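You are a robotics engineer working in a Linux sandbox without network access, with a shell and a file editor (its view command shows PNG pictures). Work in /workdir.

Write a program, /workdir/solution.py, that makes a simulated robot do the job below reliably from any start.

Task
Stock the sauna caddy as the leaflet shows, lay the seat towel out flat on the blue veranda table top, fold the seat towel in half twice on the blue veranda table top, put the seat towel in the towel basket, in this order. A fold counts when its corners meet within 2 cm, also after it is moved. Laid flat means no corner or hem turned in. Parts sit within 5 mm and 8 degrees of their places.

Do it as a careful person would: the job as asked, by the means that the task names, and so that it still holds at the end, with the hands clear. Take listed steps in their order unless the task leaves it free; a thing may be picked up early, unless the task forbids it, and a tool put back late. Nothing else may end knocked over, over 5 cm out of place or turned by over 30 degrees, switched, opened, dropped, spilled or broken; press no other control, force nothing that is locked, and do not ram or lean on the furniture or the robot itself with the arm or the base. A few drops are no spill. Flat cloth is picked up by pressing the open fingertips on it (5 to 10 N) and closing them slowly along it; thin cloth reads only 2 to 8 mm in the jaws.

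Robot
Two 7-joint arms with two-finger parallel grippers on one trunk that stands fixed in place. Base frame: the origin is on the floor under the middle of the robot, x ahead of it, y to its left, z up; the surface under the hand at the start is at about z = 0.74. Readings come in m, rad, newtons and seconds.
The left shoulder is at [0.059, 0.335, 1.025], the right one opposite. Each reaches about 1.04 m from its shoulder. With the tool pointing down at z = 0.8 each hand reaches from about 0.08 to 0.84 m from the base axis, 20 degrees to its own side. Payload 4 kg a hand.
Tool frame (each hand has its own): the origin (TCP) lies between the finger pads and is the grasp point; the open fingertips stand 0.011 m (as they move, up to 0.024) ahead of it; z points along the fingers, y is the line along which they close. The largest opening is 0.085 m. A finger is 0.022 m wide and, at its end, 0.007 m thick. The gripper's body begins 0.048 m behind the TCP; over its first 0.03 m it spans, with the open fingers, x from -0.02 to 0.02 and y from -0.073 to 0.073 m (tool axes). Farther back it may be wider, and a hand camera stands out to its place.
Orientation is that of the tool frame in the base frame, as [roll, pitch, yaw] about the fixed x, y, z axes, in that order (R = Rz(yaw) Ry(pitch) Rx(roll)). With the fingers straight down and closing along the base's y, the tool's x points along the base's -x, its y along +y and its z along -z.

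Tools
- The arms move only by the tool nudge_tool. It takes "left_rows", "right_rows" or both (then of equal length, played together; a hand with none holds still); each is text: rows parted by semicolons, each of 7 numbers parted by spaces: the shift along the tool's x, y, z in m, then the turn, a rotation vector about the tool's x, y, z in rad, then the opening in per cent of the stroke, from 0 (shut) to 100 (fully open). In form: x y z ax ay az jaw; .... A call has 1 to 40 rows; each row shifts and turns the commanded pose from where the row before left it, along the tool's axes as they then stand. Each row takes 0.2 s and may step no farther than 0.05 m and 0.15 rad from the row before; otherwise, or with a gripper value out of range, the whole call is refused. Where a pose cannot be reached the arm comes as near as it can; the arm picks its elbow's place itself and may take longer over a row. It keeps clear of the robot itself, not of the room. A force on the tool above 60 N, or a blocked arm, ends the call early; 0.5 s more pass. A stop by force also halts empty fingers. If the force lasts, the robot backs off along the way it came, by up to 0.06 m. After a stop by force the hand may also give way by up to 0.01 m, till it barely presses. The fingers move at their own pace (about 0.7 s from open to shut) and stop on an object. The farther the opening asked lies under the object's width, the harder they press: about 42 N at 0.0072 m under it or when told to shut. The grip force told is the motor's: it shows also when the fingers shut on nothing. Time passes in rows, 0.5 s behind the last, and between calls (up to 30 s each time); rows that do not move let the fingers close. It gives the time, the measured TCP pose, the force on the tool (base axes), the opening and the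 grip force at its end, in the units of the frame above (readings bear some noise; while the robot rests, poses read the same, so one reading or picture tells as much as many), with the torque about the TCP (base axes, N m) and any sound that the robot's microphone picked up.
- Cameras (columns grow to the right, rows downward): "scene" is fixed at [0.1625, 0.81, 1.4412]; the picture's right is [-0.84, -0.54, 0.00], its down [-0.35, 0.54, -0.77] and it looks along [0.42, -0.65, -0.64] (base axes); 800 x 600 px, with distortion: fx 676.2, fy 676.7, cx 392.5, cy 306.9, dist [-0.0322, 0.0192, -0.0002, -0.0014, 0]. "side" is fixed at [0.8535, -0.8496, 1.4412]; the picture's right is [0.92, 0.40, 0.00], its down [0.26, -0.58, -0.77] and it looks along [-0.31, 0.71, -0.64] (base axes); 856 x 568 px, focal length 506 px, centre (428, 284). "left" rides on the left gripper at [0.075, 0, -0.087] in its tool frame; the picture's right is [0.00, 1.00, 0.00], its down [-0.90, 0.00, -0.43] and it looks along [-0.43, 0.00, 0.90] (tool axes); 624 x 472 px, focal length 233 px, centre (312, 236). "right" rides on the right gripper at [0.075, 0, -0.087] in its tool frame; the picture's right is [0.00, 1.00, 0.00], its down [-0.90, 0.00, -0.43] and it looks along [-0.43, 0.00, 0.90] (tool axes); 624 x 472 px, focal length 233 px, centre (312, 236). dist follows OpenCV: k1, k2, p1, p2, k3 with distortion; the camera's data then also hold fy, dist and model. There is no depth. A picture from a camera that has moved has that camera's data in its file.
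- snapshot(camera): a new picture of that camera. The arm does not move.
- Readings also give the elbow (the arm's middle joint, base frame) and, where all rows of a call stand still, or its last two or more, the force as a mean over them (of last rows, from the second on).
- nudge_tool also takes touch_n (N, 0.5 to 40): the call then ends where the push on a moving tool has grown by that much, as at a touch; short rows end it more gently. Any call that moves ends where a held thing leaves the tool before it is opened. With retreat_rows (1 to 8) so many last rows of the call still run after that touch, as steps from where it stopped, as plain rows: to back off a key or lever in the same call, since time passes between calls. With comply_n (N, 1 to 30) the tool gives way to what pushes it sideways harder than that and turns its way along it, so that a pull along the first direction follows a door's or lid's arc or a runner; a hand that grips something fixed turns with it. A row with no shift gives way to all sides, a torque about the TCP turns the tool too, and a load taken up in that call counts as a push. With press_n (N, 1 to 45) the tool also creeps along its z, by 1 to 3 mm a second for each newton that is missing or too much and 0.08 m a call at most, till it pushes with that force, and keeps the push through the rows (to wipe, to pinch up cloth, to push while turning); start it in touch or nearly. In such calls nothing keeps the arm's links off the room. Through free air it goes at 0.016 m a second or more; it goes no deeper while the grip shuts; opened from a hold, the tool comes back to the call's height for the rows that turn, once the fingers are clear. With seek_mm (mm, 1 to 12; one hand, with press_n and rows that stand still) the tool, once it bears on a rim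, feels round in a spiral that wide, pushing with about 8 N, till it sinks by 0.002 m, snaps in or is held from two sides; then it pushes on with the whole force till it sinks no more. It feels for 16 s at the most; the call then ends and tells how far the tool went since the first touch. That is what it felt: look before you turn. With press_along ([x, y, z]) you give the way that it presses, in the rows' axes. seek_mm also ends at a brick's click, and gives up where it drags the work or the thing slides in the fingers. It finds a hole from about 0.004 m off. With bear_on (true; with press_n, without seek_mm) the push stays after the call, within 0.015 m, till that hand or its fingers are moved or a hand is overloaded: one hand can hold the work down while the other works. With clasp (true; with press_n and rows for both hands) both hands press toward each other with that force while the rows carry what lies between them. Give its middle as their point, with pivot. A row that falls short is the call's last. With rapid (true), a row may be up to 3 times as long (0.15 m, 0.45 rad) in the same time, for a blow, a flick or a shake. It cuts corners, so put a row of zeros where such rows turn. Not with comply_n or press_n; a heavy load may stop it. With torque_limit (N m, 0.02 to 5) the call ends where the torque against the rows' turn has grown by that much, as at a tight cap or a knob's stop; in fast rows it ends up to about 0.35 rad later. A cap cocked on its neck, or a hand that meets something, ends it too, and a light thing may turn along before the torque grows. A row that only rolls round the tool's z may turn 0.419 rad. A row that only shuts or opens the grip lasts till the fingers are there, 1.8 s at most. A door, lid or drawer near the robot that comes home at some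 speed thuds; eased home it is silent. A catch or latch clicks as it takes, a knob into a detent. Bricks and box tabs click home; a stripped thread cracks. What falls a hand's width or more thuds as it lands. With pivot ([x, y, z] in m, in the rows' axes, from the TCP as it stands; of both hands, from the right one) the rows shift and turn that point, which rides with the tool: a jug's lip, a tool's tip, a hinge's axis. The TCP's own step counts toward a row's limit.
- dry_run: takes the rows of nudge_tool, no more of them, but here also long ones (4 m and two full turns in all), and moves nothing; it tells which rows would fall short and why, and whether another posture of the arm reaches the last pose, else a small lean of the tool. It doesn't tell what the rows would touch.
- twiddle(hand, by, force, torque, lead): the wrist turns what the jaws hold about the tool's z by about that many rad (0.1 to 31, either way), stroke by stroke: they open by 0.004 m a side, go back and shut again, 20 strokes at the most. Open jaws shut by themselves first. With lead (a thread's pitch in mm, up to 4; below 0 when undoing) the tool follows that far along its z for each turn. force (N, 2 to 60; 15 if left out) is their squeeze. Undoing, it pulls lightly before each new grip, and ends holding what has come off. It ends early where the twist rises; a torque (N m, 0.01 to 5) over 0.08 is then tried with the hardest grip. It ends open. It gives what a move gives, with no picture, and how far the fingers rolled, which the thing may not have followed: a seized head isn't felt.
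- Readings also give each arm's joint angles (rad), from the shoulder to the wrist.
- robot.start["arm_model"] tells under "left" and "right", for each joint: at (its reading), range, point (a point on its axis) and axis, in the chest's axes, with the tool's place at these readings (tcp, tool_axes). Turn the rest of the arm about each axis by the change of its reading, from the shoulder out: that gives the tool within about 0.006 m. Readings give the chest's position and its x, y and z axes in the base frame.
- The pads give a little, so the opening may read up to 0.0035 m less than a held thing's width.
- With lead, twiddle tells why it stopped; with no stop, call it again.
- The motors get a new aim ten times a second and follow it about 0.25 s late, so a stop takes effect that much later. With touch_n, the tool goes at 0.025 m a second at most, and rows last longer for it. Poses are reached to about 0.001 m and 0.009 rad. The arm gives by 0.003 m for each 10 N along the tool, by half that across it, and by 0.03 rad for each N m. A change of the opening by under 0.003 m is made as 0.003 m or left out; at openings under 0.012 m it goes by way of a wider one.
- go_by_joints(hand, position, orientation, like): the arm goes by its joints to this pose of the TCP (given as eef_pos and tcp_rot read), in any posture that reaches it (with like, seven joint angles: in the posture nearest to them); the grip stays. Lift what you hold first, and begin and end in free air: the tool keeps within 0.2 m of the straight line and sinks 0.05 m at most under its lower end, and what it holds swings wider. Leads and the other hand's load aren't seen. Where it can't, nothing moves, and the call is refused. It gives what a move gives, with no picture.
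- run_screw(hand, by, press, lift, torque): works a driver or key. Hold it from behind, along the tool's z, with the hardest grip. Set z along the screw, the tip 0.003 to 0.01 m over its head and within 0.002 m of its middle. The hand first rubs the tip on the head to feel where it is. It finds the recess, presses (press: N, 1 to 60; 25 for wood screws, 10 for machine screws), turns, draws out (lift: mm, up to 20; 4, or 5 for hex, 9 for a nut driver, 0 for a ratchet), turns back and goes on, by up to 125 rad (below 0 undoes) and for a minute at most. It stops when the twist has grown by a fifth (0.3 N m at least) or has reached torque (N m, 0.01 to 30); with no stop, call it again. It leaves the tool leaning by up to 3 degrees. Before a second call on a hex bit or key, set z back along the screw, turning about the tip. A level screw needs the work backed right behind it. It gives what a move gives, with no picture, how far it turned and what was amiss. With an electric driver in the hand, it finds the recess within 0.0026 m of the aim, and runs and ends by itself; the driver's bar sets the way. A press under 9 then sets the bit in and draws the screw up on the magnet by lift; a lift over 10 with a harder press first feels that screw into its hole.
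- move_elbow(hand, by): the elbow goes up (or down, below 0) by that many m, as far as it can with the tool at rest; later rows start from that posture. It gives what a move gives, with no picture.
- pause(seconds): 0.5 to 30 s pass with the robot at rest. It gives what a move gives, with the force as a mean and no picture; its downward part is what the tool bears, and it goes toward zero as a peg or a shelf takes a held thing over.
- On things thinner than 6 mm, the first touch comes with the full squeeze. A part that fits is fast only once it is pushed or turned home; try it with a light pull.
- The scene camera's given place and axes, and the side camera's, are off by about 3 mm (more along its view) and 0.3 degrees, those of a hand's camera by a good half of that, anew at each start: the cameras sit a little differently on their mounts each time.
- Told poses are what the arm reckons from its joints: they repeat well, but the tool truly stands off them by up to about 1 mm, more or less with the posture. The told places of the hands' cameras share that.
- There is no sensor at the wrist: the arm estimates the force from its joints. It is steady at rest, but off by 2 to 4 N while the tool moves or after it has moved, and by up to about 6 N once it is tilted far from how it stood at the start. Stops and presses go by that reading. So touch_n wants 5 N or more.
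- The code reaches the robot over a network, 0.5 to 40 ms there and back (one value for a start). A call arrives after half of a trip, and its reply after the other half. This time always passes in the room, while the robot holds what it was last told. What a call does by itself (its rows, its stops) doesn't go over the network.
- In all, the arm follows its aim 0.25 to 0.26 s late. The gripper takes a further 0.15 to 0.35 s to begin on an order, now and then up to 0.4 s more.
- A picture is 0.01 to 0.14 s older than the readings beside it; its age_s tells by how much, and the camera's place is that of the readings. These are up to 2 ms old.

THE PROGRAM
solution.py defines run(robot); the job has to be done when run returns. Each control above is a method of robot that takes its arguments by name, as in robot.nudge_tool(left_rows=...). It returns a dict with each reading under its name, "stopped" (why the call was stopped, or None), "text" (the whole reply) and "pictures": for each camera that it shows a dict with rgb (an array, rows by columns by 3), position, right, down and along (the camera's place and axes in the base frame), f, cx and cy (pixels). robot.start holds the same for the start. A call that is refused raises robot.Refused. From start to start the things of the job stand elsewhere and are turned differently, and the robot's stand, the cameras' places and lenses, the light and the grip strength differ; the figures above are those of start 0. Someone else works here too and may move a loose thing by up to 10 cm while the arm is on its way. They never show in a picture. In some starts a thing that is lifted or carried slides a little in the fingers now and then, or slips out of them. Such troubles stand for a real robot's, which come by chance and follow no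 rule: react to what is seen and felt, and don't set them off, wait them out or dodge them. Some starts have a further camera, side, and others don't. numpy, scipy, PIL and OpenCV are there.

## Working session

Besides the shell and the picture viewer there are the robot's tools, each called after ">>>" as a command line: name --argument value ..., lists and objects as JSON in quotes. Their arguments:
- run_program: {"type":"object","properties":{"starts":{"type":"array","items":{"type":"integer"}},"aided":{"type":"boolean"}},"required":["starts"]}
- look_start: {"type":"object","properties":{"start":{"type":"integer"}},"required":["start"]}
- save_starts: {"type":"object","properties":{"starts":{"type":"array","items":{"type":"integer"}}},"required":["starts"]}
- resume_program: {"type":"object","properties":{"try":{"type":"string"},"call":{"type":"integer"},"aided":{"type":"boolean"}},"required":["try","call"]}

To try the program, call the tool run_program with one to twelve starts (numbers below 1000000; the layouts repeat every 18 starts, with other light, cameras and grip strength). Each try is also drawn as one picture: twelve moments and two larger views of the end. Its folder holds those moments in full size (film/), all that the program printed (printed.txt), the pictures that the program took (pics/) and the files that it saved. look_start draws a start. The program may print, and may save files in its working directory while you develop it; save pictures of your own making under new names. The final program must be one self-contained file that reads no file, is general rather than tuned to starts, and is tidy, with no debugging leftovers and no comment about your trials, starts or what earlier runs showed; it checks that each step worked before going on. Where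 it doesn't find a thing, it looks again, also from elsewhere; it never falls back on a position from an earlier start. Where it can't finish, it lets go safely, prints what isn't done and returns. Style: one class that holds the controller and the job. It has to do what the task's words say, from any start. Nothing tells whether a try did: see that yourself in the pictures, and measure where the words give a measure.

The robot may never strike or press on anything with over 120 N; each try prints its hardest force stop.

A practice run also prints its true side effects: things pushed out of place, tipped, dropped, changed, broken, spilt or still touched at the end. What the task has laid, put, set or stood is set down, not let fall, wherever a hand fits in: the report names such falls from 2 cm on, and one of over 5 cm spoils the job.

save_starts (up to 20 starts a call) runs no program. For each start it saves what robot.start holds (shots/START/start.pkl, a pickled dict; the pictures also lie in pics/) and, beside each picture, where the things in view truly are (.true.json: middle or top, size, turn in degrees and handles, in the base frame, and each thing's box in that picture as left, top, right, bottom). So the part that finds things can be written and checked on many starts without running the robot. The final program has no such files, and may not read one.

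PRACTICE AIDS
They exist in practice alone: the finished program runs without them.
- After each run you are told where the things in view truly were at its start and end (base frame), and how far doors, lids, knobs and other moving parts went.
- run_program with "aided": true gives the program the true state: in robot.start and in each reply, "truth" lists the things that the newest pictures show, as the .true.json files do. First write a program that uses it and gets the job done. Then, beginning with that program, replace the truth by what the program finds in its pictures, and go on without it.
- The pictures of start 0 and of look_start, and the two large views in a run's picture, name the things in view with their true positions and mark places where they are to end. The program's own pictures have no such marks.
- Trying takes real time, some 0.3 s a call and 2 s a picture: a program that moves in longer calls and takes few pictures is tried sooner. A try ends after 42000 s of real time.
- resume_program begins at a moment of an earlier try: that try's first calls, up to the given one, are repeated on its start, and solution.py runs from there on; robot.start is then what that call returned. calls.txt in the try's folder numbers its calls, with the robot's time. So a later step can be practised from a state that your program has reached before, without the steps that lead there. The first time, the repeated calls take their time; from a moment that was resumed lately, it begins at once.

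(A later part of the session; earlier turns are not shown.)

```bash
cd /workdir && sed -n 1470,1770p dev/core.py
```

```text
        `tips` has, for each hand, the point where a tip belongs, the way outward, and how deep it is turned in.
        The outer finger rises as it meets a turned-in tip, to turn it like a page, and ends by pressing it down."""
        strokes = {hand: self.stroke(hand, tip, way, floor) for hand, (tip, way, _) in tips.items()}
        strokes = {hand: pose for hand, pose in strokes.items() if pose}
        self.note("iron", list(strokes), [round(1000 * tips[hand][2]) for hand in strokes])
        gaps = np.arange(0.012, PIN - 0.004, 0.004)
        if not strokes or not self.move({hand: [pose(gaps[0], lift, SKIM) for lift in (0.1, 0.03)]
                                         for hand, pose in strokes.items()}, rest=1):
            return
        paths = {}
        for hand, pose in strokes.items():
            self.go(hand, pose(gaps[0], -0.004, SKIM), touch_n=6)
            level = self.tool(hand)[0][2] - pose(gaps[0], 0.0, SKIM).z - 0.002
            self.note("level", hand, round(level + 0.002, 4))
            cut = tips[hand][2]
            rises = np.interp(gaps + 0.007 - PIN + 2 * cut, (0.003, 0.012), (0.0015, 0.011)) if cut else np.full(len(gaps), SKIM)
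            steps = list(zip(gaps, rises)) + [(gaps[-1], rise) for rise in (rises[-1], SKIM, 0.0, -0.003, *[-0.005] * 4, SKIM)]
            paths[hand] = [pose(gap, level, rise)._replace(gap=next_gap) for (gap, rise), (next_gap, _) in zip(steps[:1] + steps, steps)]
        self.move(paths, rest=2, stroking=True)
        self.peek(*strokes)
        for lift in (0.03, 0.1):
            self.move({hand: [pose(steps[-1][0], lift, SKIM)] for hand, pose in strokes.items()})

    def smooth(self, cloth, corners, least):
        """Iron those corners of the flat towel that lack some least length, two at a time."""
        self.park(*SIDE)
        for edge in edges(corners, heading(0.0)):
            cuts = cdist(edge, cloth.outline).min(1)
            self.iron({hand: (tip, unit(np.sign(within(np.r_[corners.mean(0), bearing(edge[1] - edge[0])], tip)) @ spin(-bearing(edge[1] - edge[0]))),
                              max(cut, 0.014) * (cut > 0.007))
                       for hand, tip, cut in zip(("right", "left"), edge, cuts) if cut >= least})
            self.peek(*SIDE)
        self.park(*SIDE)

    def lies_as(self, cloth, size, stray, misfit):
        """The corners, long side first, if the cloth lies as a rectangle of a size within some limits; otherwise None."""
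        if cloth is None or cloth.cut:
            return None
        corners, strayed = fit_sheet(cloth)
        sides = np.linalg.norm(np.roll(corners, -1, 0) - corners, axis=1)
        first = int(sides[0] + sides[2] < sides[1] + sides[3])
        errors = np.roll(sides, -first) - np.tile(size, 2)
        self.note("sheet", np.round(errors * 1000), "stray", round(strayed * 1000, 1), "area", round(cloth.area / np.prod(size), 3))
        return np.roll(corners, -first, 0) if strayed < stray and np.abs(errors).max() < misfit else None

    def choose_lay(self, cloth, corners):
        """The kind of lay that best mends a towel which lies nearly flat.

        A lay opens what is turned up at the trailing hem; what is tucked under has to pass over the table's edge."""
        near, far = (cdist(edge, cloth.outline).min(1).max() > FLAT for edge in edges(corners, heading(0.0)))
        length, width = (np.linalg.norm(np.diff(edges(corners, heading(angle)), axis=1), axis=-1).min() for angle in (0.0, np.pi / 2))
        if self.last_lay == "flip" and (far or width < TOWEL[1] - 0.01):
            return "near"
        if length < TOWEL[0] - 0.012:
            return "flip" if self.last_lay == "side" and width > TOWEL[1] - 0.01 and not near else "far" if self.last_lay == "side" else "side"
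        if self.last_lay != "far" and (near or not far and self.last_lay != "near"):
            return "far"
        return "near" if self.last_lay == "far" and width < TOWEL[1] - 0.01 else "flip"

    def spread(self, cloth, turn, wish):
        """Open the towel further: by a hem where one shows, if possible with the kind of lay wished for, otherwise by its tips."""
        options = []
        for hem in find_hems(cloth) if self.stalled < 3 else []:
            far = leftward(hem.line[-1] - hem.line[0])[0] < 0
            for kind in ["side"] if hem.drop == TOWEL[0] else ["far"] if far else ["near", "flip"]:
                liking = (kind == wish) + 0.15 * (kind == "far") - 0.1 * (kind == "flip") - 0.2 * (kind == self.last_lay)
                options.append((hem.merit + liking - 0.6 * self.balked.count(kind), hem, kind))
        options.sort(key=lambda option: -option[0])
        self.note("hems", wish, [(np.round(hem.line[[0, -1]], 3).tolist(), round(float(merit), 2), kind) for merit, hem, kind in options[:3]])
        if any(self.lay_by_hem(cloth, hem, kind) for _, hem, kind in options[:10]):
            self.stalled = self.stalled + 1 if cloth.area < 0.75 * np.prod(TOWEL) else 0
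        else:
            self.stalled, self.last_lay = 0, None
            self.open_heap(cloth, turn)

    def lay_flat(self):
        """Open the towel out until it lies flat. Returns its corners, or None."""
        smoothed, unseen = False, 0
        for turn in range(30):
            self.park(*SIDE)
            cloth = self.see_towel(self.site)
            unseen += cloth is None
            if unseen > 2 or self.state["t"] > PATIENCE:
                break
            corners = self.lies_as(cloth, TOWEL, 0.07, 0.05)
            lack = 1.0 if corners is None else cdist(corners, cloth.outline).min(1).max()
            if not smoothed and 0.006 < lack < 0.045 and self.lies_as(cloth, TOWEL, 0.045, 0.014) is not None:
                self.note("STEP smooth", lack)
                self.smooth(cloth, corners, 0.006)
                smoothed = True
            elif lack < FLAT and self.lies_as(cloth, TOWEL, FLAT + 0.001, 0.012) is not None:
                self.inspect("flat")
                return corners
            elif cloth is not None:
                self.spread(cloth, turn, None if corners is None else self.choose_lay(cloth, corners))
                smoothed = False
        return None

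    # ---- folding and stowing ----

    def slide(self, steps):
        """Rest the fingertips on the towel and slide it along through the hands' poses in some steps. Returns whether they arrived."""
        if not self.move({hand: [pose._replace(z=pose.z + 0.02)] for hand, pose in steps[0].items()}, rest=1):
            return False
        paths = {}
        for hand, pose in steps[0].items():
            self.go(hand, pose._replace(z=pose.z - 0.01), touch_n=5)
            level = self.tool(hand)[0][2] - pose.z - 0.002
            self.note("level", hand, round(level + 0.002, 4))
            paths[hand] = [step[hand]._replace(z=step[hand].z + level) for step in steps]
        return self.move(paths, pace=0.025, rest=1, stroking=True)

    def scoop(self, corners, layers):
        """Pull the towel's near edge out over the table's, lift it from below and take all its layers by their faces.

        Returns where the corners lay once they had been pulled along, or None if a hand has not got every layer."""
        self.note("seen", np.round(1000 * corners).tolist())
        near, margin = edges(corners, heading(0.0))[0], 0.03 if layers == 1 else 0.021
        start = hold_between(*raised([inset(near, -margin), inset(near, margin)], 0.0))
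        play = 0.06 + max(0.0, 0.5 * (self.front - NEAREST))
        corners = within(np.r_[start[:2], start.angle], corners)

        def hands(edge, inside, lift, gap, tilt):
            hold = shifted(edge, (inside + gap / 2 * np.sqrt(1 - tilt ** 2)) * forward(edge))
            return self.hands_at(hold._replace(lift=max(lift, layers * LAYER - max(tilt, 0.0) * gap), tilt=tilt), gap)

        self.twist = {"left": 0.0, "right": -np.pi} if layers == 1 else {"left": np.pi, "right": -2 * np.pi}
        if not self.approach(shifted(start, (0.02, 0.0)), 0.06):
            return self.park(*SIDE)
        for spare in STAGGER * (layers + np.array([-1, 1, 3])):
            brink = start._replace(x=self.front - OVERHANG - spare, y=np.clip(start.y, -play, play), angle=np.pi / 2)
            if not self.slide([hands(Hold(*step), -0.012, 0.0, 0.06, -0.04) for step in np.linspace(start, brink, 6)]):
                break
            self.true_corners("pulled")
            self.peek(*SIDE)
            steps = [hands(brink, inside + spare * (inside > 0.002), lift * (1 + spare / 0.04) if lift < 0 else lift, *rest)
                     for inside, lift, *rest in SCOOP]
            self.move({hand: [late[hand]._replace(gap=step[hand].gap) for late, step in zip(steps, steps[1:])] for hand in SIDE},
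                      rest=2, stroking=True)
            self.note("scooped", [self.width(hand) for hand in SIDE], self.state["stopped"])
            self.true_corners("scooped")
            self.peek(*SIDE)
            if self.grips(*SIDE) and min(map(self.width, SIDE)) > SQUEEZED[layers]:
                self.hold = shifted(brink, (SCOOP[-1, 0] + spare, 0.0), SCOOP[-1, 1])._replace(tilt=SCOOP[-1, 3])
                self.lip = LIP + spare
                return placed(np.r_[brink[:2], brink.angle], corners)
            self.move({hand: [hands(brink, inside + spare * (inside > 0.01), *rest)[hand] for inside, *rest in UNSCOOP] for hand in SIDE},
                      rest=1, stroking=True)
            start = brink
        return self.park(*SIDE)

    def let_down(self, way, *hands):
        """Let a scooped edge go, hand after hand, and tip it over along a way. The corners keep their place if theirs is the last."""
        holds = [shifted(self.hold, ahead * way, rise) for ahead, rise in LEAVE]
        for hand in hands:
            poses = [self.hands_at(hold, 0.022)[hand] for hold in holds]
            self.go(hand, poses[0], rest=3)
            self.go(hand, *poses[1:], pace=0.012)
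            self.true_corners("let " + hand)
        self.hold = holds[-1]
        self.carry(self.hold._replace(lift=0.15, tilt=0.0), gap=0.022)
        self.peek(*SIDE)
        self.park(*SIDE)

    def fold(self, corners, layers, size):
        """Bring the near edge, drawn taut, over onto the far one. Returns the corners of the folded towel, or None."""
        self.note("STEP fold", layers)
        corners = self.scoop(corners, layers)
        if corners is None:
            return None
        targets = edges(corners, heading(0.0))[1, ::-1]
        far = hold_between(*raised(targets, 0.009 + layers * LAYER))
        for lean in (1.0, 0.75, 0.5, 0.25, 0.0):
            end = shifted(far, -self.lip * forward(far))._replace(span=1.05 * self.hold.span, tilt=-0.55 * lean, splay=0.15 + 0.15 * lean)
            if all(self.fits(hand, pose) for hand, pose in self.hands_at(shifted(end, (LEAVE[2][0], 0.0), LEAVE[2][1]), 0.022).items()):
                break
        start, flap = np.array(self.hold._replace(span=end.span, splay=0.3)), (end.x - self.hold.x) / 2
        swing = [Hold(*(start + end + before * (start - end)) / 2)._replace(lift=end.lift + high * flap, tilt=tilt * end.tilt)
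                 for before, high, tilt in SWING]
        self.note("aim", np.round(1000 * corners).tolist(), np.round(end, 4))
        if not self.carry(*swing[:-3], pace=0.03, rest=2):
            return self.abandon()
        self.true_corners("over")
        slip = np.array([sight_corner(self.look(hand), target, SIDE[hand], TABLE + layers * LAYER) for hand, target in zip(SIDE, targets)]) - targets
        self.note("slip", np.round(1000 * slip).tolist())
        if layers > 1:  # as far as the sheet has slid toward the robot, so much more of it stands between the fingers
            ahead, aside = np.clip((1.8 * (slip[:, 0].mean() - 0.003), slip[0, 1] - 0.002), -0.03, 0.03)
            swing = [shifted(hold, (ahead, aside))._replace(angle=hold.angle + aside / flap) for hold in swing]
        if not self.carry(*swing[-3:], pace=0.018, rest=1):
            return self.abandon()
        held = self.grips(*SIDE)
        self.note("lean", lean, [self.width(hand) for hand in SIDE], np.round(self.hold, 4))
        self.true_corners("down")
        self.peek(*SIDE)
        self.let_down(forward(far), "right", "left")
        cloth = self.see_towel(np.array([end.x - flap / 2, end.y]), 1.05)
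        self.inspect("half" if layers == 1 else "quarter")
        return self.lies_as(cloth, size, 0.02, 0.024) if held else None

    def fold_once(self, corners):
        return self.fold(corners, 1, HALF)

    def fold_again(self, corners):
        """Turn the halved towel so that an end faces the robot, and fold that end over."""
        middle = edges(corners, heading(0.0)).mean(0)
        start = hold_between(*raised([inset(middle, -0.07), inset(middle, 0.07)], LAYER))
        spots = np.array([(self.front + HALF[0] / 2 + 0.012, share * 0.6 * (self.front - NEAREST)) for share in (0, -0.5, 0.5, -1, 1)])
        spare = self.room(spots[:, None] + spaced(SQUARE * HALF, 0.02))[..., 1:] - (0.07, 0.15, 0.05)
        turned = start._replace(x=spots[0, 0], angle=np.pi)
        holds = [Hold(*step) for step in np.linspace(start, turned, 12)]
        holds.append(turned._replace(y=spots[np.minimum(spare.min((1, 2)), 0).argmax(), 1]))
        self.note("STEP turn", holds[-1].y)
        if self.approach(start, STROKE) and self.slide([self.hands_at(hold, STROKE) for hold in holds]):
            self.hold = holds[-1]
            self.carry(self.hold._replace(lift=0.1), READY, gap=STROKE)
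        self.park(*SIDE)
        corners = self.lies_as(self.see_towel(np.array(holds[-1][:2]) - (0.04, 0.0)), HALF, 0.035, 0.035)
        self.inspect("half")
        return None if corners is None else self.fold(squared(corners, 1, HALF), 2, QUARTER)

    def spin_to(self, start, end, turn):
        """Slide the twice folded towel by its middle to a place, turning it on the way. Returns its corners, or None."""
        path = [self.leaning("right", start + share * (end - start), 2 * LAYER, share ** 2 * turn - max(turn, 0) - 0.3, STROKE)
                for share in np.linspace(0, 1, 8)]
        if self.go("right", path[0]._replace(z=path[0].z + 0.1)):
            self.slide([{"right": pose} for pose in path])
        self.rise("right", 0.88)
        cloth = self.see_towel(end, 1.0, "right")
        self.inspect("moved")
        return self.lies_as(cloth, QUARTER, 0.022, 0.028)

    def stow(self, corners):
        """Take the folded towel by the end where its corners meet and lay it in the basket. Returns whether it lies there."""
        self.note("STEP stow")
        self.park(*SIDE)
        self.follow_basket()
        near, far = edges(corners, heading(0.0))[:, 1]
        corners = self.spin_to(corners.mean(0), np.array([self.front + 0.15, 0.0]), -np.pi - bearing(far - near))
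        if corners is None or self.scoop(squared(corners, 0, QUARTER), 4) is None:
            return False
        length, grip = QUARTER[0] - self.lip, self.hold
        rises = [shifted(grip, (ahead * length, 0.0), high * length) for ahead, high in ((0.05, 0.15), (0.25, 0.5), (0.6, 0.9), (0.8, 1.3))]
        holds = [Hold(*placed(self.basket, (QUARTER[0] / 2 + 0.008 - gone * length, 0.0)), 0.018 + high * length,
                      self.basket[2] + np.pi / 2, grip.span, tilt) for gone, high, tilt in DESCENT]
        if not (self.carry(*rises, holds[0], pace=0.025, rest=3) and self.grips(*SIDE)):
            return self.abandon()
        self.true_corners("hung")
        self.peek(*SIDE)
        if not self.carry(*holds[1:], pace=0.02, rest=1):
            return self.abandon()
        self.true_corners("down")
        self.peek(*SIDE)
        self.let_down(-0.55 * forward(self.hold), "left", "right")
        corners = self.lies_as(self.see_towel(self.basket[:2], 1.0, "right"), QUARTER, 0.022, 0.028)
        self.inspect("stowed")
        return True

    # ---- the whole job ----

    def tend_towel(self):
        """Lay the towel flat, fold it twice and stow it; after a step that went wrong, begin again by laying it flat."""
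        for _ in range(6):
            self.done = 1
            corners = self.lay_flat()
            if corners is None:
                return
            for fold in (self.fold_once, self.fold_again):
                if corners is not None:
                    self.done += 1
                    corners = fold(corners)
            if corners is not None:
                self.done += 1
                if self.stow(corners):
                    self.done += 1
                    return

    def work(self):
        """Do the job, leave the hands clear, and say what is not done."""
        try:
            self.home("right")
            self.done = int(self.stock_caddy())
            self.note("STOCKED", self.done)
            self.park("left")
            if self.done and self.find_site():
                self.tend_towel()
            self.park(*SIDE)
        except self.robot.Refused as refusal:
            print("The robot refused a move:", refusal)
        if self.done < len(STEPS):
            print("Not done:", "; ".join(STEPS[self.done:]))


def run(robot):
    SaunaJob(robot).work()
```

View /workdir/v/a.png

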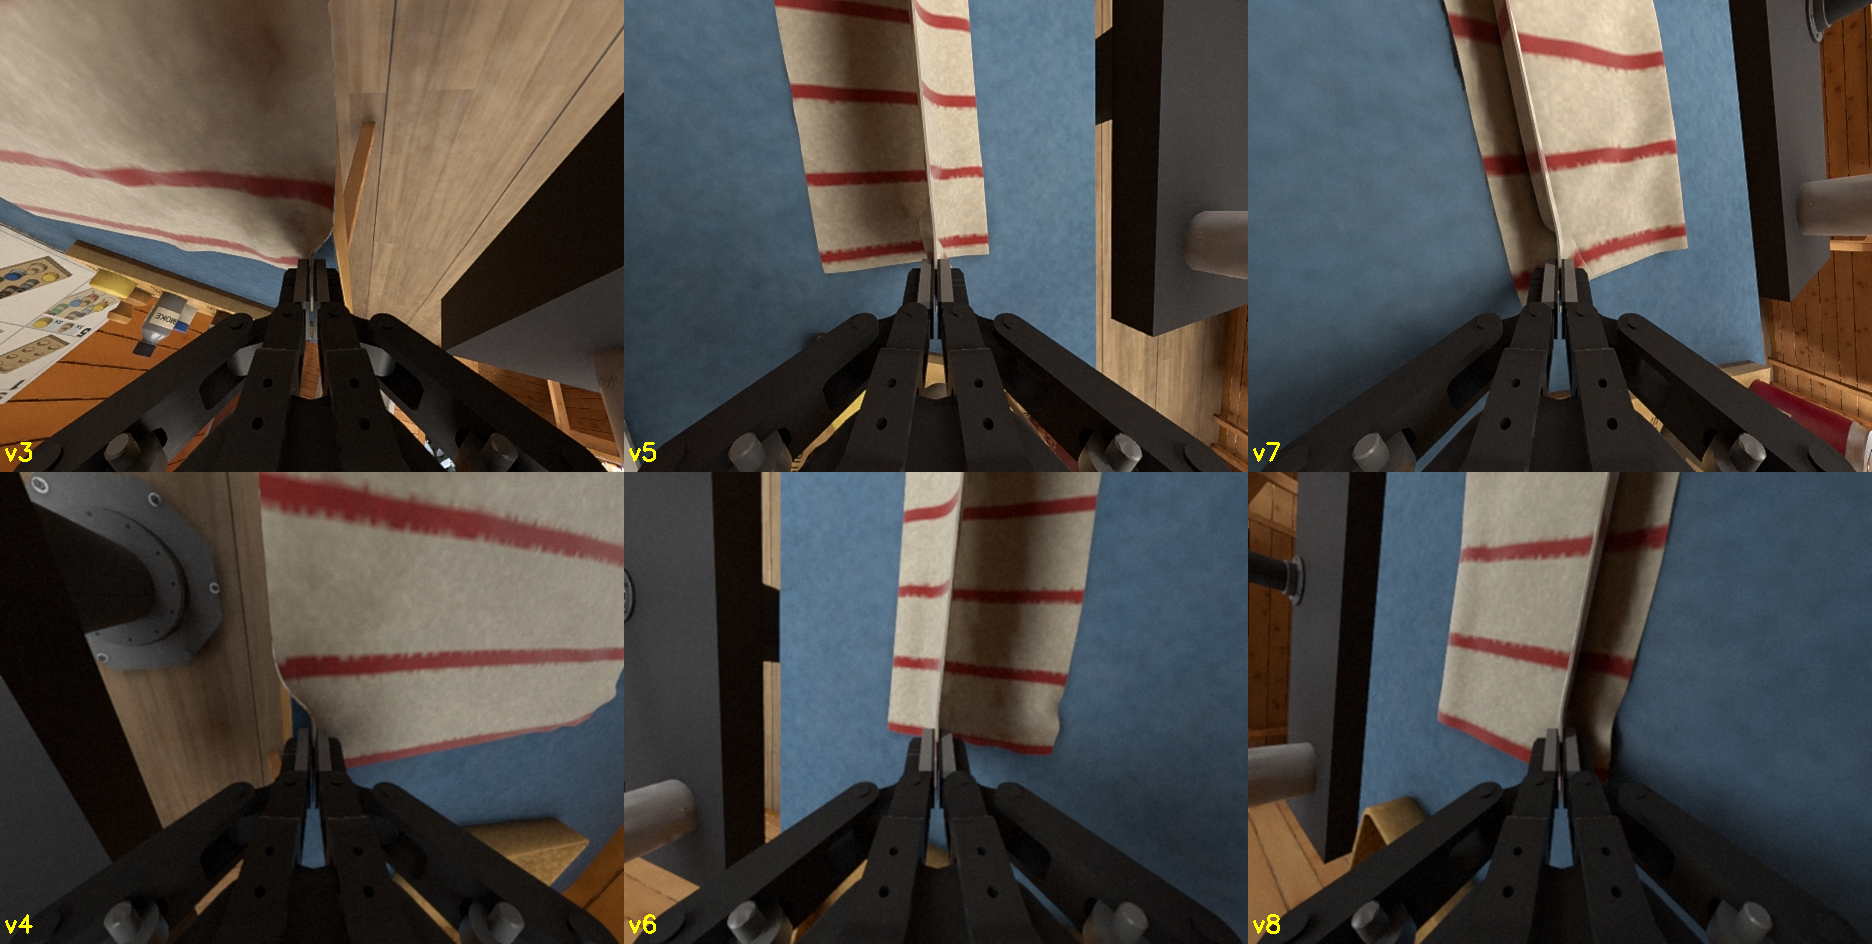

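```bash
cd /workdir/dev && cat whole.py; echo ------; cat j2.py; echo ------; cat sv.py; echo ------; cat lv.py; echo -----; cat edl.py; ls
```

```text
"""whole job with logs"""
from ex import *
import os
class W(R):
    LIMIT = 4200; INS = 0.03; PIN0 = 0.05; SPLAY = 0.3; LOW = 0.009
    STOPS = ()
    def stepwise(s, paths, **k):
        cuts = [0, *s.STOPS, 99]
        for a, b in zip(cuts, cuts[1:]):
            s.move({h: p[a:b] for h, p in paths.items()}, **k)
            if b < 99: s.true_corners('step %d' % b); s.note([(s.width(h), s.state[h + '_ft_force']) for h in paths]); s.peek(*paths)
    def inspect(s, tag):
        c = s.true_corners(tag)
        if tag != 'flat':
            d = cdist(c, c) + np.eye(4)
            s.note('==', tag, spread(c) if tag != 'half' else np.sort(np.round(1000 * d.min(1)))[::2])
        s.note('AT', tag, s.robot.n)
def main(j):
    j.work(); j.note('DONE', j.done)
run = guard(main, W)
------
"""steps from a resumed state"""
from whole import *
def main(j):
    k = counter(); v = VARIANTS[k % len(VARIANTS)]
    j.restore(v['FROM']); j.__dict__.update(v); j.note('VAR', v); corners = None
    for step in v['DO'].split():
        if corners is None and step != 'flat':
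            j.park(*SIDE); cloth = j.see_towel(j.site)
            corners = j.lies_as(cloth, dict(again=HALF, stow=QUARTER).get(step, TOWEL), 0.06, 0.06)
        if step in ('flip', 'far', 'near', 'side'): j.spread(cloth, 0, step); corners = None
        if step == 'smooth': j.smooth(cloth, corners, 0.0); corners = None
        if step == 'look': corners = None
        if step in ('flat', 'once', 'again'):
            corners = j.lay_flat() if step == 'flat' else getattr(j, 'fold_' + step)(corners)
            if corners is None: return
        if step == 'stow': j.note('STOWED', j.stow(corners))
VARIANTS = eval(open('/workdir/dev/variants.txt').read())
run = guard(main, W)
------
"""scoop variants from a turned half"""
from whole import *
import core
head = lambda t=320: [(-12, 14, 60, 0), (-5, 2, 85, t), (1, -18, 85, t), *np.linspace((4, -18, 85, t), (10, 2, 85, t), 5)]
def tail(*pts, t=320):
    gaps = np.linspace(78, 0, 12); p = np.array(pts)[::-1]
    rows = [(np.interp(g, p[:, 2], p[:, 0]), np.interp(g, p[:, 2], p[:, 1]), g, t) for g in gaps]
    return head(t) + rows + rows[-1:]
V = dict(E=tail((12, 7, 78), (21, 8, 0)), F=tail((16, 7, 78), (30, 10, 0)), D=tail((12, 6, 78), (16, 12, 64), (31, 20, 0)),
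         H=tail((12, 7, 78), (16, 14, 57), (24, 18, 0)), G=tail((12, 7, 78), (16, 10, 28), (42, 28, 0)), K=tail((13, 7, 78), (22, 18, 50), (36, 30, 0)))
def main(j):
    name = open('/workdir/dev/variants.txt').read().split()[counter()]
    j.restore('113_start58'); core.SCOOP = np.array(V[name]) / 1000; j.note('VAR', name)
    corners = j.lies_as(j.map_towel(j.look('left')), HALF, 0.035, 0.035)
    j.fold(squared(corners, 1, HALF), 2, QUARTER)
run = guard(main, W)
------
"""release variants from the landed state"""
from whole import *
import core
def main(j):
    run, order, path = eval(open('/workdir/dev/variants.txt').read())[counter()]
    j.restore('113_start58'); j.note('VAR', run, order, path)
    log = open(f'/workdir/runs/{run}/log.txt').read()
    j.hold = Hold(*np.array(re.findall(r'lean \S+ \[.*?\] \[(.*?)\]', log)[-1].split(), float)); j.twist = {"left": np.pi, "right": -2 * np.pi}
    j.goal.update(j.hands_at(j.hold, 0.0)); j.true_corners('down'); way = forward(j.hold)
    for hands in order:
        for ahead, rise, gap in path:
            p = j.hands_at(shifted(j.hold, ahead / 1000 * way, rise / 1000), gap / 1000)
            j.move({h: [p[h]] for h in hands}, rest=3 * (gap / 1000 != j.goal[hands[0]].gap), pace=0.012)
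            if 'left' in hands: j.true_corners(f'{ahead} {rise} {gap}'); j.peek('left')
run = guard(main, W)
-----
s=open('/workdir/dev/core.py').read()
def rep(a,b,n=1):
    global s
    assert s.count(a)>=1,a
    assert n is None or s.count(a)==n,(a,s.count(a))
    s=s.replace(a,b)
def cut(a,b,new):
    global s
    i=s.index(a); j=s.index(b,i); s=s[:i]+new+s[j:]
def save():
    compile(s,'core','exec'); open('/workdir/dev/core.py','w').write(s)
__pycache__
air.py
al.py
all.txt
av.py
both.py
build.py
built.py
by.py
c1.py
c2.py
cc.py
core.py
core_012.py
core_032.py
core_037.py
core_040.py
core_051.py
core_053.py
core_078.py
core_083.py
core_084.py
core_089.py
core_092.py
core_093.py
core_094.py
core_100.py
core_103.py
core_113.py
core_117.py
core_130.py
corn.py
count.txt
cp.py
cr.py
crop.py
devjob.py
dr.py
e1.py
e_.py
edl.py
ex.py
f2.py
fake.py
fs.py
ft.py
geo.py
hp.py
hp2.py
hv.py
ir1.py
ir10.py
ir11.py
ir12.py
ir13.py
ir14.py
ir15.py
ir16.py
ir17.py
ir18.py
ir2.py
ir3.py
ir4.py
ir5.py
ir6.py
ir7.py
ir8.py
ir9.py
j1.py
j2.py
last.py
layouts.pkl
lays.py
lf.py
lg
lg.py
lib0.py
lv.py
ly.py
mb.py
mont.py
o2.py
part.py
pk.py
ps.py
pt.py
rd.py
res.py
rm.py
rounds.py
sc.py
sc2.py
sidev.py
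sim
sl.py
sp.py
st.py
story.py
stp.py
sv.py
sw.py
t.py
t1.py
t10.py
t11.py
t12.py
t13.py
t14.py
t15.py
t16.py
t17.py
t18.py
t19.py
t2.py
t3.py
t4.py
t5.py
t6.py
t7.py
t8.py
t9.py
ti.py
top.py
tw1.py
tw2.py
tw3.py
up.py
variants.txt
whole.py
wv.py
zoom.py
```

```bash
cd /workdir/dev && cat ex.py; echo -----; cat stp.py; echo -----; cat cr.py; echo ----; cat fs.py; echo; cat devjob.py | head -120
```

```text
from res import *
def counter():
    import fcntl
    with open('/workdir/dev/count.txt', 'r+') as f:
        fcntl.flock(f, fcntl.LOCK_EX); k = int(f.read()); f.seek(0); f.truncate(); f.write(str(k + 1)); f.flush()
    return k
def squeeze(j, poses, final, depth=0.0035, drift=(0.0, 0.0), touch=True):
    """press and close to a final gap"""
    closing = {}
    for hand, pose in poses.items():
        if touch: j.go(hand, pose._replace(z=pose.z - 0.008), touch_n=6)
        level = j.tool(hand)[0][2] - depth if touch else pose.z
        gaps = np.linspace(pose.gap, final, 2 + int((pose.gap - final) / 0.0055))
        sag = np.array([tip_reach(g) for g in gaps]); levels = level + 0.85 * np.r_[0, sag[:-1] - sag[0]]
        shut = np.r_[0, pose.gap - gaps[:-1]]
        closing[hand] = [pose._replace(x=pose.x + 0.001 * (k % 2) + drift[0] * d, y=pose.y + drift[1] * d, z=z, gap=gap) for k, (z, gap, d) in enumerate(zip(levels, gaps, shut))]
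    j.move(closing, rest=3)
    j.note('squeeze', round(final, 3), [(j.width(h), j.state[h + '_ft_force'][2]) for h in poses])
    return {h: p[-1] for h, p in closing.items()}
def ease(j, last, top=0.02):
    j.move({h: [p._replace(z=p.z + rise) for rise in np.geomspace(0.0015, top, 9)] for h, p in last.items()}, rest=1)
    j.note('eased', [j.width(h) for h in last])
def pressed(j, poses, final, force=7, drift=0.0):
    """touch, then close under a steady push"""
    for hand, pose in poses.items(): j.go(hand, pose._replace(z=pose.z - 0.008), touch_n=6)
    gap = next(iter(poses.values())).gap
    gaps = np.r_[np.linspace(gap, final, 2 + int((gap - final) / 0.007)), final, final]
    j.state = j.robot.nudge_tool(**{h + '_rows': '; '.join(f'{0.001 * (-1) ** k} 0 0 0 0 0 {100 * g / STROKE:.1f}' for k, g in enumerate(gaps)) for h in poses}, press_n=force)
    j.note('pressed', final, [(j.width(h), j.state[h + '_ft_force'][2]) for h in poses])
    for h in poses: j.resync(h); j.goal[h] = j.goal[h]._replace(gap=final)
    return {h: j.goal[h] for h in poses}
def leaned(j, hold, gap, lean):
    """hands at a hold, leaning toward -y about the fingertips"""
    out = {}
    for h, p in j.hands_at(hold, gap).items():
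        q = p._replace(roll=lean * np.sign(np.cos(p.yaw))); shift = tip_reach(gap) * (tool_axes(p)[:, 2] - tool_axes(q)[:, 2])
        out[h] = Pose(*(q[:3] + shift + (gap / 2 + 0.007) * abs(np.sin(lean)) * UP), *q[3:])
    return out
def along(j, steps, **k):
    P = [leaned(j, *s) for s in steps]; j.hold = steps[-1][0]
    return j.move({h: [p[h] for p in P] for h in SIDE}, **k)
def tilted_at(j, hold, gap, tilt):
    """hands at a hold with the fingers pointing a little along the horizontal vector tilt (its length is the angle)"""
    out = {}
    for h, p in j.hands_at(hold, gap).items():
        a = np.linalg.norm(tilt); axes = Rotation.from_rotvec(np.cross(-UP, raised(tilt, 0.0))).as_matrix() @ tool_axes(p)
        yaw, pitch, roll = Rotation.from_matrix(axes * [-1, 1, -1]).as_euler('ZYX')
        low = lambda A: np.abs(A[2, :2]) @ (0.011, gap / 2 + 0.007)
        shift = tip_reach(gap) * (tool_axes(p)[:, 2] - axes[:, 2]) + (low(axes) - low(tool_axes(p))) * UP
        out[h] = Pose(*(p[:3] + shift), p.yaw + wrap(yaw - p.yaw), -pitch, roll, gap)
    return out
def path(j, steps, **k):
    P = [tilted_at(j, *s) for s in steps]; j.hold = steps[-1][0]
    return j.move({h: [p[h] for p in P] for h in SIDE}, **k)
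def spread(c):
    return int(1000 * cdist(c, c).max())
def quarter(j, tag):
    corners = j.lies_as(j.see_towel(j.site, 1.0), np.array(TOWEL) / 2, 0.06, 0.07); j.note('==', tag, spread(j.true_corners(tag))); return corners
def edge_pinch(j, a, b, inward, d, tilt, inset=0.014, beyond=0.012, depth=0.0035):
    """a: right end, b: left end"""
    way = unit(b - a); gap = d + beyond; mid = (d - beyond) / 2 * inward
    grip = hold_between(*raised([b - inset * way + mid, a + inset * way + mid], 0.0))
    j.note('twist', j.choose_twist([grip], gap), j.twist)
    def pinch(poses, press=True):
        tilted = tilted_at(j, grip, gap, tilt * inward)
        j.move({h: [p._replace(z=p.z + 0.02)] for h, p in tilted.items()}); j.peek('right')
        last = squeeze(j, tilted, d / 2, depth, drift=inward / 2); j.peek('right')
        last = squeeze(j, last, 0.0, drift=inward / 2, touch=False); j.true_corners('p2')
        ease(j, last); j.peek(*SIDE)
        return True
    j.pinch = pinch
    j.pinch_pair(grip, gap)
    j.hold = shifted(j.hold, gap / 2 * inward)
def tip_pose(j, hand, place, lift, yaw, gap, tilt):
    """fingertips' middle over place, lowest point at lift, fingers pointing along the horizontal vector tilt"""
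    up = tool_axes(Pose(0, 0, 0, yaw)); axes = Rotation.from_rotvec(np.cross(-UP, raised(np.array(tilt, float), 0.0))).as_matrix() @ up
    y, pitch, roll = Rotation.from_matrix(axes * [-1, 1, -1]).as_euler('ZYX')
    tips = raised(place, TABLE + lift + np.abs(axes[2, :2]) @ (0.011, gap / 2 + 0.007))
    return Pose(*(tips - tip_reach(gap) * axes[:, 2]), yaw + wrap(y - yaw), -pitch, roll, gap)
def sides(j):
    c = j.lies_as(j.see_towel(j.site, 1.05), (TOWEL[1], TOWEL[0] / 2), 0.03, 0.04); j.true_corners('half')
    return [sorted(side, key=lambda p: p[0]) for side in np.split(c[np.argsort(c[:, 1])], 2)]
def line(ends, depth, lift, inset=0.016):
    way = unit(ends[1] - ends[0]); off = depth * leftward(way)
    return hold_between(*raised([ends[0] + inset * way + off, ends[1] - inset * way + off], lift))
-----
"""stripe geometry"""
from rd import *
from whole import W
import re
for d in sorted(glob.glob('/workdir/runs/127_*')) + ['/workdir/runs/130_start58']:
    log = open(d + '/log.txt').read()
    if 'STEP fold 2' not in log: continue
    r = Run(d); j = r.j; j.note = lambda *a: 0; W.restore(j, d.split('/')[-1])
    i = int(re.findall(r'v(\d+) .*STEP fold 1', log)[-1]); cloth = j.map_towel(r.view(i)); c = fit_sheet(cloth)[0]
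    e = edges(c, heading(0.0)).mean(0); u = (cloth.origin + CELL * np.argwhere(cloth.red) - c.mean(0)) @ unit(e[0] - e[1])
    ph = lambda u: np.angle(np.exp(2j * np.pi * u / STRIPE_PITCH).sum()) * STRIPE_PITCH / (2 * np.pi)
    k = np.round((u - ph(u)) / STRIPE_PITCH); pos = [round(1000 * u[k == n].mean(), 1) for n in range(-3, 4)]
    i = int(re.findall(r'v(\d+) .*STEP fold 2', log)[-1]); cloth = j.map_towel(r.view(i)); c = squared(fit_sheet(cloth)[0], 1, HALF)
    e = edges(c, heading(0.0))[:, 1]; p = cloth.origin + CELL * np.argwhere(cloth.red) - c.mean(0); u2 = p @ unit(e[1] - e[0])
    C = np.array(eval(re.findall(r'C half (\[.*\])', log)[-1]))
    print(d[-2:], round(1000 * ph(u), 1), np.array(pos), 'half', round(1000 * ph(u2), 1), round(1000 * ph(u2[p @ leftward(e[1] - e[0]) > 0.03]), 1), C[np.argsort(C[:, 0])][:, [0, 2]].tolist())
-----
"""crease and landing pictures of fold 2"""
from rd import *
from whole import W
import re
ims = []
for name in sys.argv[1:]:
    r = Run(name + '*'); j = r.j; j.note = lambda *a: 0; W.restore(j, '113_start58'); log = open(r.d + '/log.txt').read()
    i = int(re.findall(r'v(\d+) .*C quarter', log)[-1]); v = r.view(i)
    c = fit_sheet(j.map_towel(v))[0]; print(name, np.round(1000 * edges(c, heading(0.0))).tolist(), re.findall(r'C quarter (.*)', log)[-1])
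    k = int(re.findall(r'v(\d+) .*C down', log[:log.index('C quarter')])[-1])
    for n in (k - 1, k + 1, k + 2): ims.append(cv2.resize(r.bgr(n)[60:380, 40 + 120 * (n == k + 2):464 + 120 * (n == k + 2)], (480, 360)))
    g = plane_grid((0.46, -0.135), (0.73, 0.135), 0.00075); im = sample(v['rgb'], project(v, raised(g, TABLE + .005))).transpose(1, 0, 2)[::-1, :, ::-1]
    ims.append(cv2.copyMakeBorder(np.uint8(255 * im[:360, :360]), 0, 0, 60, 60, cv2.BORDER_CONSTANT))
mont(ims, '/workdir/v/a.png', 4, 480, 360)
----
"""fold statistics of a batch"""
import sys, glob, re, numpy as np
np.set_printoptions(suppress=True, linewidth=220)
which = sys.argv[2]
for d in sorted(glob.glob(f'/workdir/runs/{sys.argv[1]}_*')):
    log = open(d + '/log.txt').read()
    for part in log.split('STEP ')[1:]:
        if not part.startswith('fold ' + which): continue
        C = lambda tag: np.array(eval(re.findall(r'C ' + tag + r' (\[\[.*?\]\])', part)[-1]))
        try: p, s, o, dn, f = C('pulled'), C('scooped'), C('over'), C('down'), C('half' if which == '1' else 'quarter')
        except IndexError: print(d[-11:], 'incomplete'); continue
        aim = np.array(eval(re.findall(r'aim (\[\[.*?\]\])', part)[-1])); end = np.array(re.findall(r'aim \[\[.*?\]\] \[(.*?)\]', part)[-1].split(), float) * 1000
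        w = re.findall(r'scooped (\[0.*?\])', part)
        front = float(re.findall(r'front ([\d.]+)', log)[-1]) * 1000; tf = round((front - 25) / 50) * 50 + 25
        i = np.argsort(p[:, 0]); near, far = i[:2], i[2:]
        key = 1 if which == '1' else 2
        near = near[np.argsort(-(p if which == '1' else -s)[near, key])]; far = far[np.argsort(-p[far, key])]
        a = aim[np.argsort(aim[:, 0])]; an, af = (x[np.argsort(-x[:, 1])] for x in (a[:2], a[2:]))
        if which == '2': an, af = an[[0, 0]], af[[0, 0]]
        r = lambda x: str(np.round(x).astype(int).tolist()).replace(' ', '')
        print(d[-2:], tf, r(front - tf), 'lean', re.findall(r'lean ([\d.]+)', part)[-1], 'w', [r(np.array(eval(x)) * 1e4) for x in w], 'near-aim', r(p[near, :2] - an), 'over', r(tf - p[near, 0]), 'z', r(p[near, 2]), 'far-aim', r(p[far, :2] - af), 'drag', r(s[far, :2] - p[far, :2]),
              'lipz', r(s[near, 2]), 'swingdrag', r(f[far, :2] - s[far, :2]), 'downz', r(dn[near, 2]), 'ERR', r(f[near] - (f[far] if which == '1' else f[far].mean(0))))

        if len(sys.argv) > 3: print('    > far: swing', r(o[far, :2] - s[far, :2]), 'land', r(dn[far, :2] - o[far, :2]), 'rel', r(f[far, :2] - dn[far, :2]), 'near: down-end', r(dn[near, :2] - end[:2] - np.outer((1, -1) if which == '1' else (1, 1), (0, end[4] / 2))), 'rel', r(f[near, :2] - dn[near, :2]))

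import sys, pickle, time, json, traceback
sys.path.insert(0, '/workdir/dev')
from core import *
import core
np.set_printoptions(suppress=True, linewidth=200, precision=4)
NAMES = {'first can': 'berry cordial can', 'second can': 'berry cordial can', 'green bottle': 'green scent bottle', 'brown bottle': 'brown scent bottle',
         'grey bottle': 'grey scent bottle', 'balm pot': 'foot balm pot', 'soap': 'round yellow soap', 'brush': 'round bath brush'}

def watchdog(limit):
    """Ends a practice try that takes too long."""
    import threading, os, signal, faulthandler
    def late(*a): raise TimeoutError('watchdog')
    try:
        signal.signal(signal.SIGALRM, late); signal.alarm(int(limit))
    except ValueError:
        pass
    t = threading.Timer(limit + 120, lambda: os._exit(3)); t.daemon = True; t.start()

class Spy:
    """Logs every call of the robot."""
    def __init__(s, robot):
        s._r = robot; s.start = robot.start; s.Refused = robot.Refused; s.n = 0; s.truth = robot.start.get('truth'); s.t = robot.start.get('t', 0)
        s.f = open('log.txt', 'w', buffering=1); s.t0 = time.time()
    def __getattr__(s, name):
        fn = getattr(s._r, name)
        def call(**kw):
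            r = fn(**kw); s.n += 1
            if r.get('truth') and (name == 'snapshot' or not s.truth): s.truth = r['truth']
            s.t = r.get('t', s.t)
            if r.get('stopped') and 'as much as was asked' not in r['stopped']: print(f'  [{s.n}] STOP', r['stopped'][:200], file=s.f)
            for l in r['text'].split('\n'):
                if name != 'dry_run' and any(k in l for k in ('out of reach', 'sound', 'heard', 'thud', 'click')): print(f'  [{s.n}] !!', l[:200], file=s.f)
            return r
        return call

class Dev(SaunaJob):
    LIMIT = 3300
    def __init__(s, robot):
        s.views = []; watchdog(s.LIMIT)
        super().__init__(Spy(robot))
    def note(s, *a):
        print(f'[{s.robot.n} v{len(s.views) - 1} t{s.robot.t:.0f} r{time.time() - s.robot.t0:.0f}]', *a, file=s.robot.f)
    def look(s, hand):
        v = super().look(hand)
        s.views.append(dict(hand=hand, tool=v['tool'], gap=s.width(hand), truth=s.robot.truth, mount=s.mount[hand].copy(), n=s.robot.n, goal=dict(s.goal),
                            tools={h: s.tool(h) for h in SIDE}, by=sys._getframe(1).f_code.co_name))
        v['index'] = len(s.views) - 1; s.save()
        return v
    def save(s):
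        pickle.dump(s.views, open('views.pkl', 'wb'))
    def things(s, name):
        return [t for t in s.robot.truth if t['name'] == name] if s.robot.truth else []
```

```bash
cd /workdir && ls runs | tail -62 | tr '\n' ' '; nproc; free -g; df -h . | tail -1
```

```text
097_start48 098_start48 099_start48 100_start48 101_start48 102_start48 103_start48 104_start48 105_start48 106_start48 107_start48 108_start48 109_start48 110_start48 111_start48 112_start48 113_start54 113_start55 113_start56 113_start57 113_start58 113_start59 113_start62 113_start63 113_start65 113_start67 113_start68 113_start71 114_start58 115_start58 116_start48 117_start58 118_start0 119_start56 120_start58 121_start58 122_start58 123_start58 124_start58 125_start58 126_start58 127_start72 127_start73 127_start74 127_start75 127_start77 127_start78 127_start80 127_start81 127_start83 127_start84 127_start87 127_start88 128_start58 129_start58 130_start58 131_start74 132_start83 133_start58 134_start58 135_start58 136_start58 2
               total        used        free      shared  buff/cache   available
Mem:               3           0           3           0           0           3
Swap:              0           0           0
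/dev/vda        252G  4.0G   78G   5% /
```

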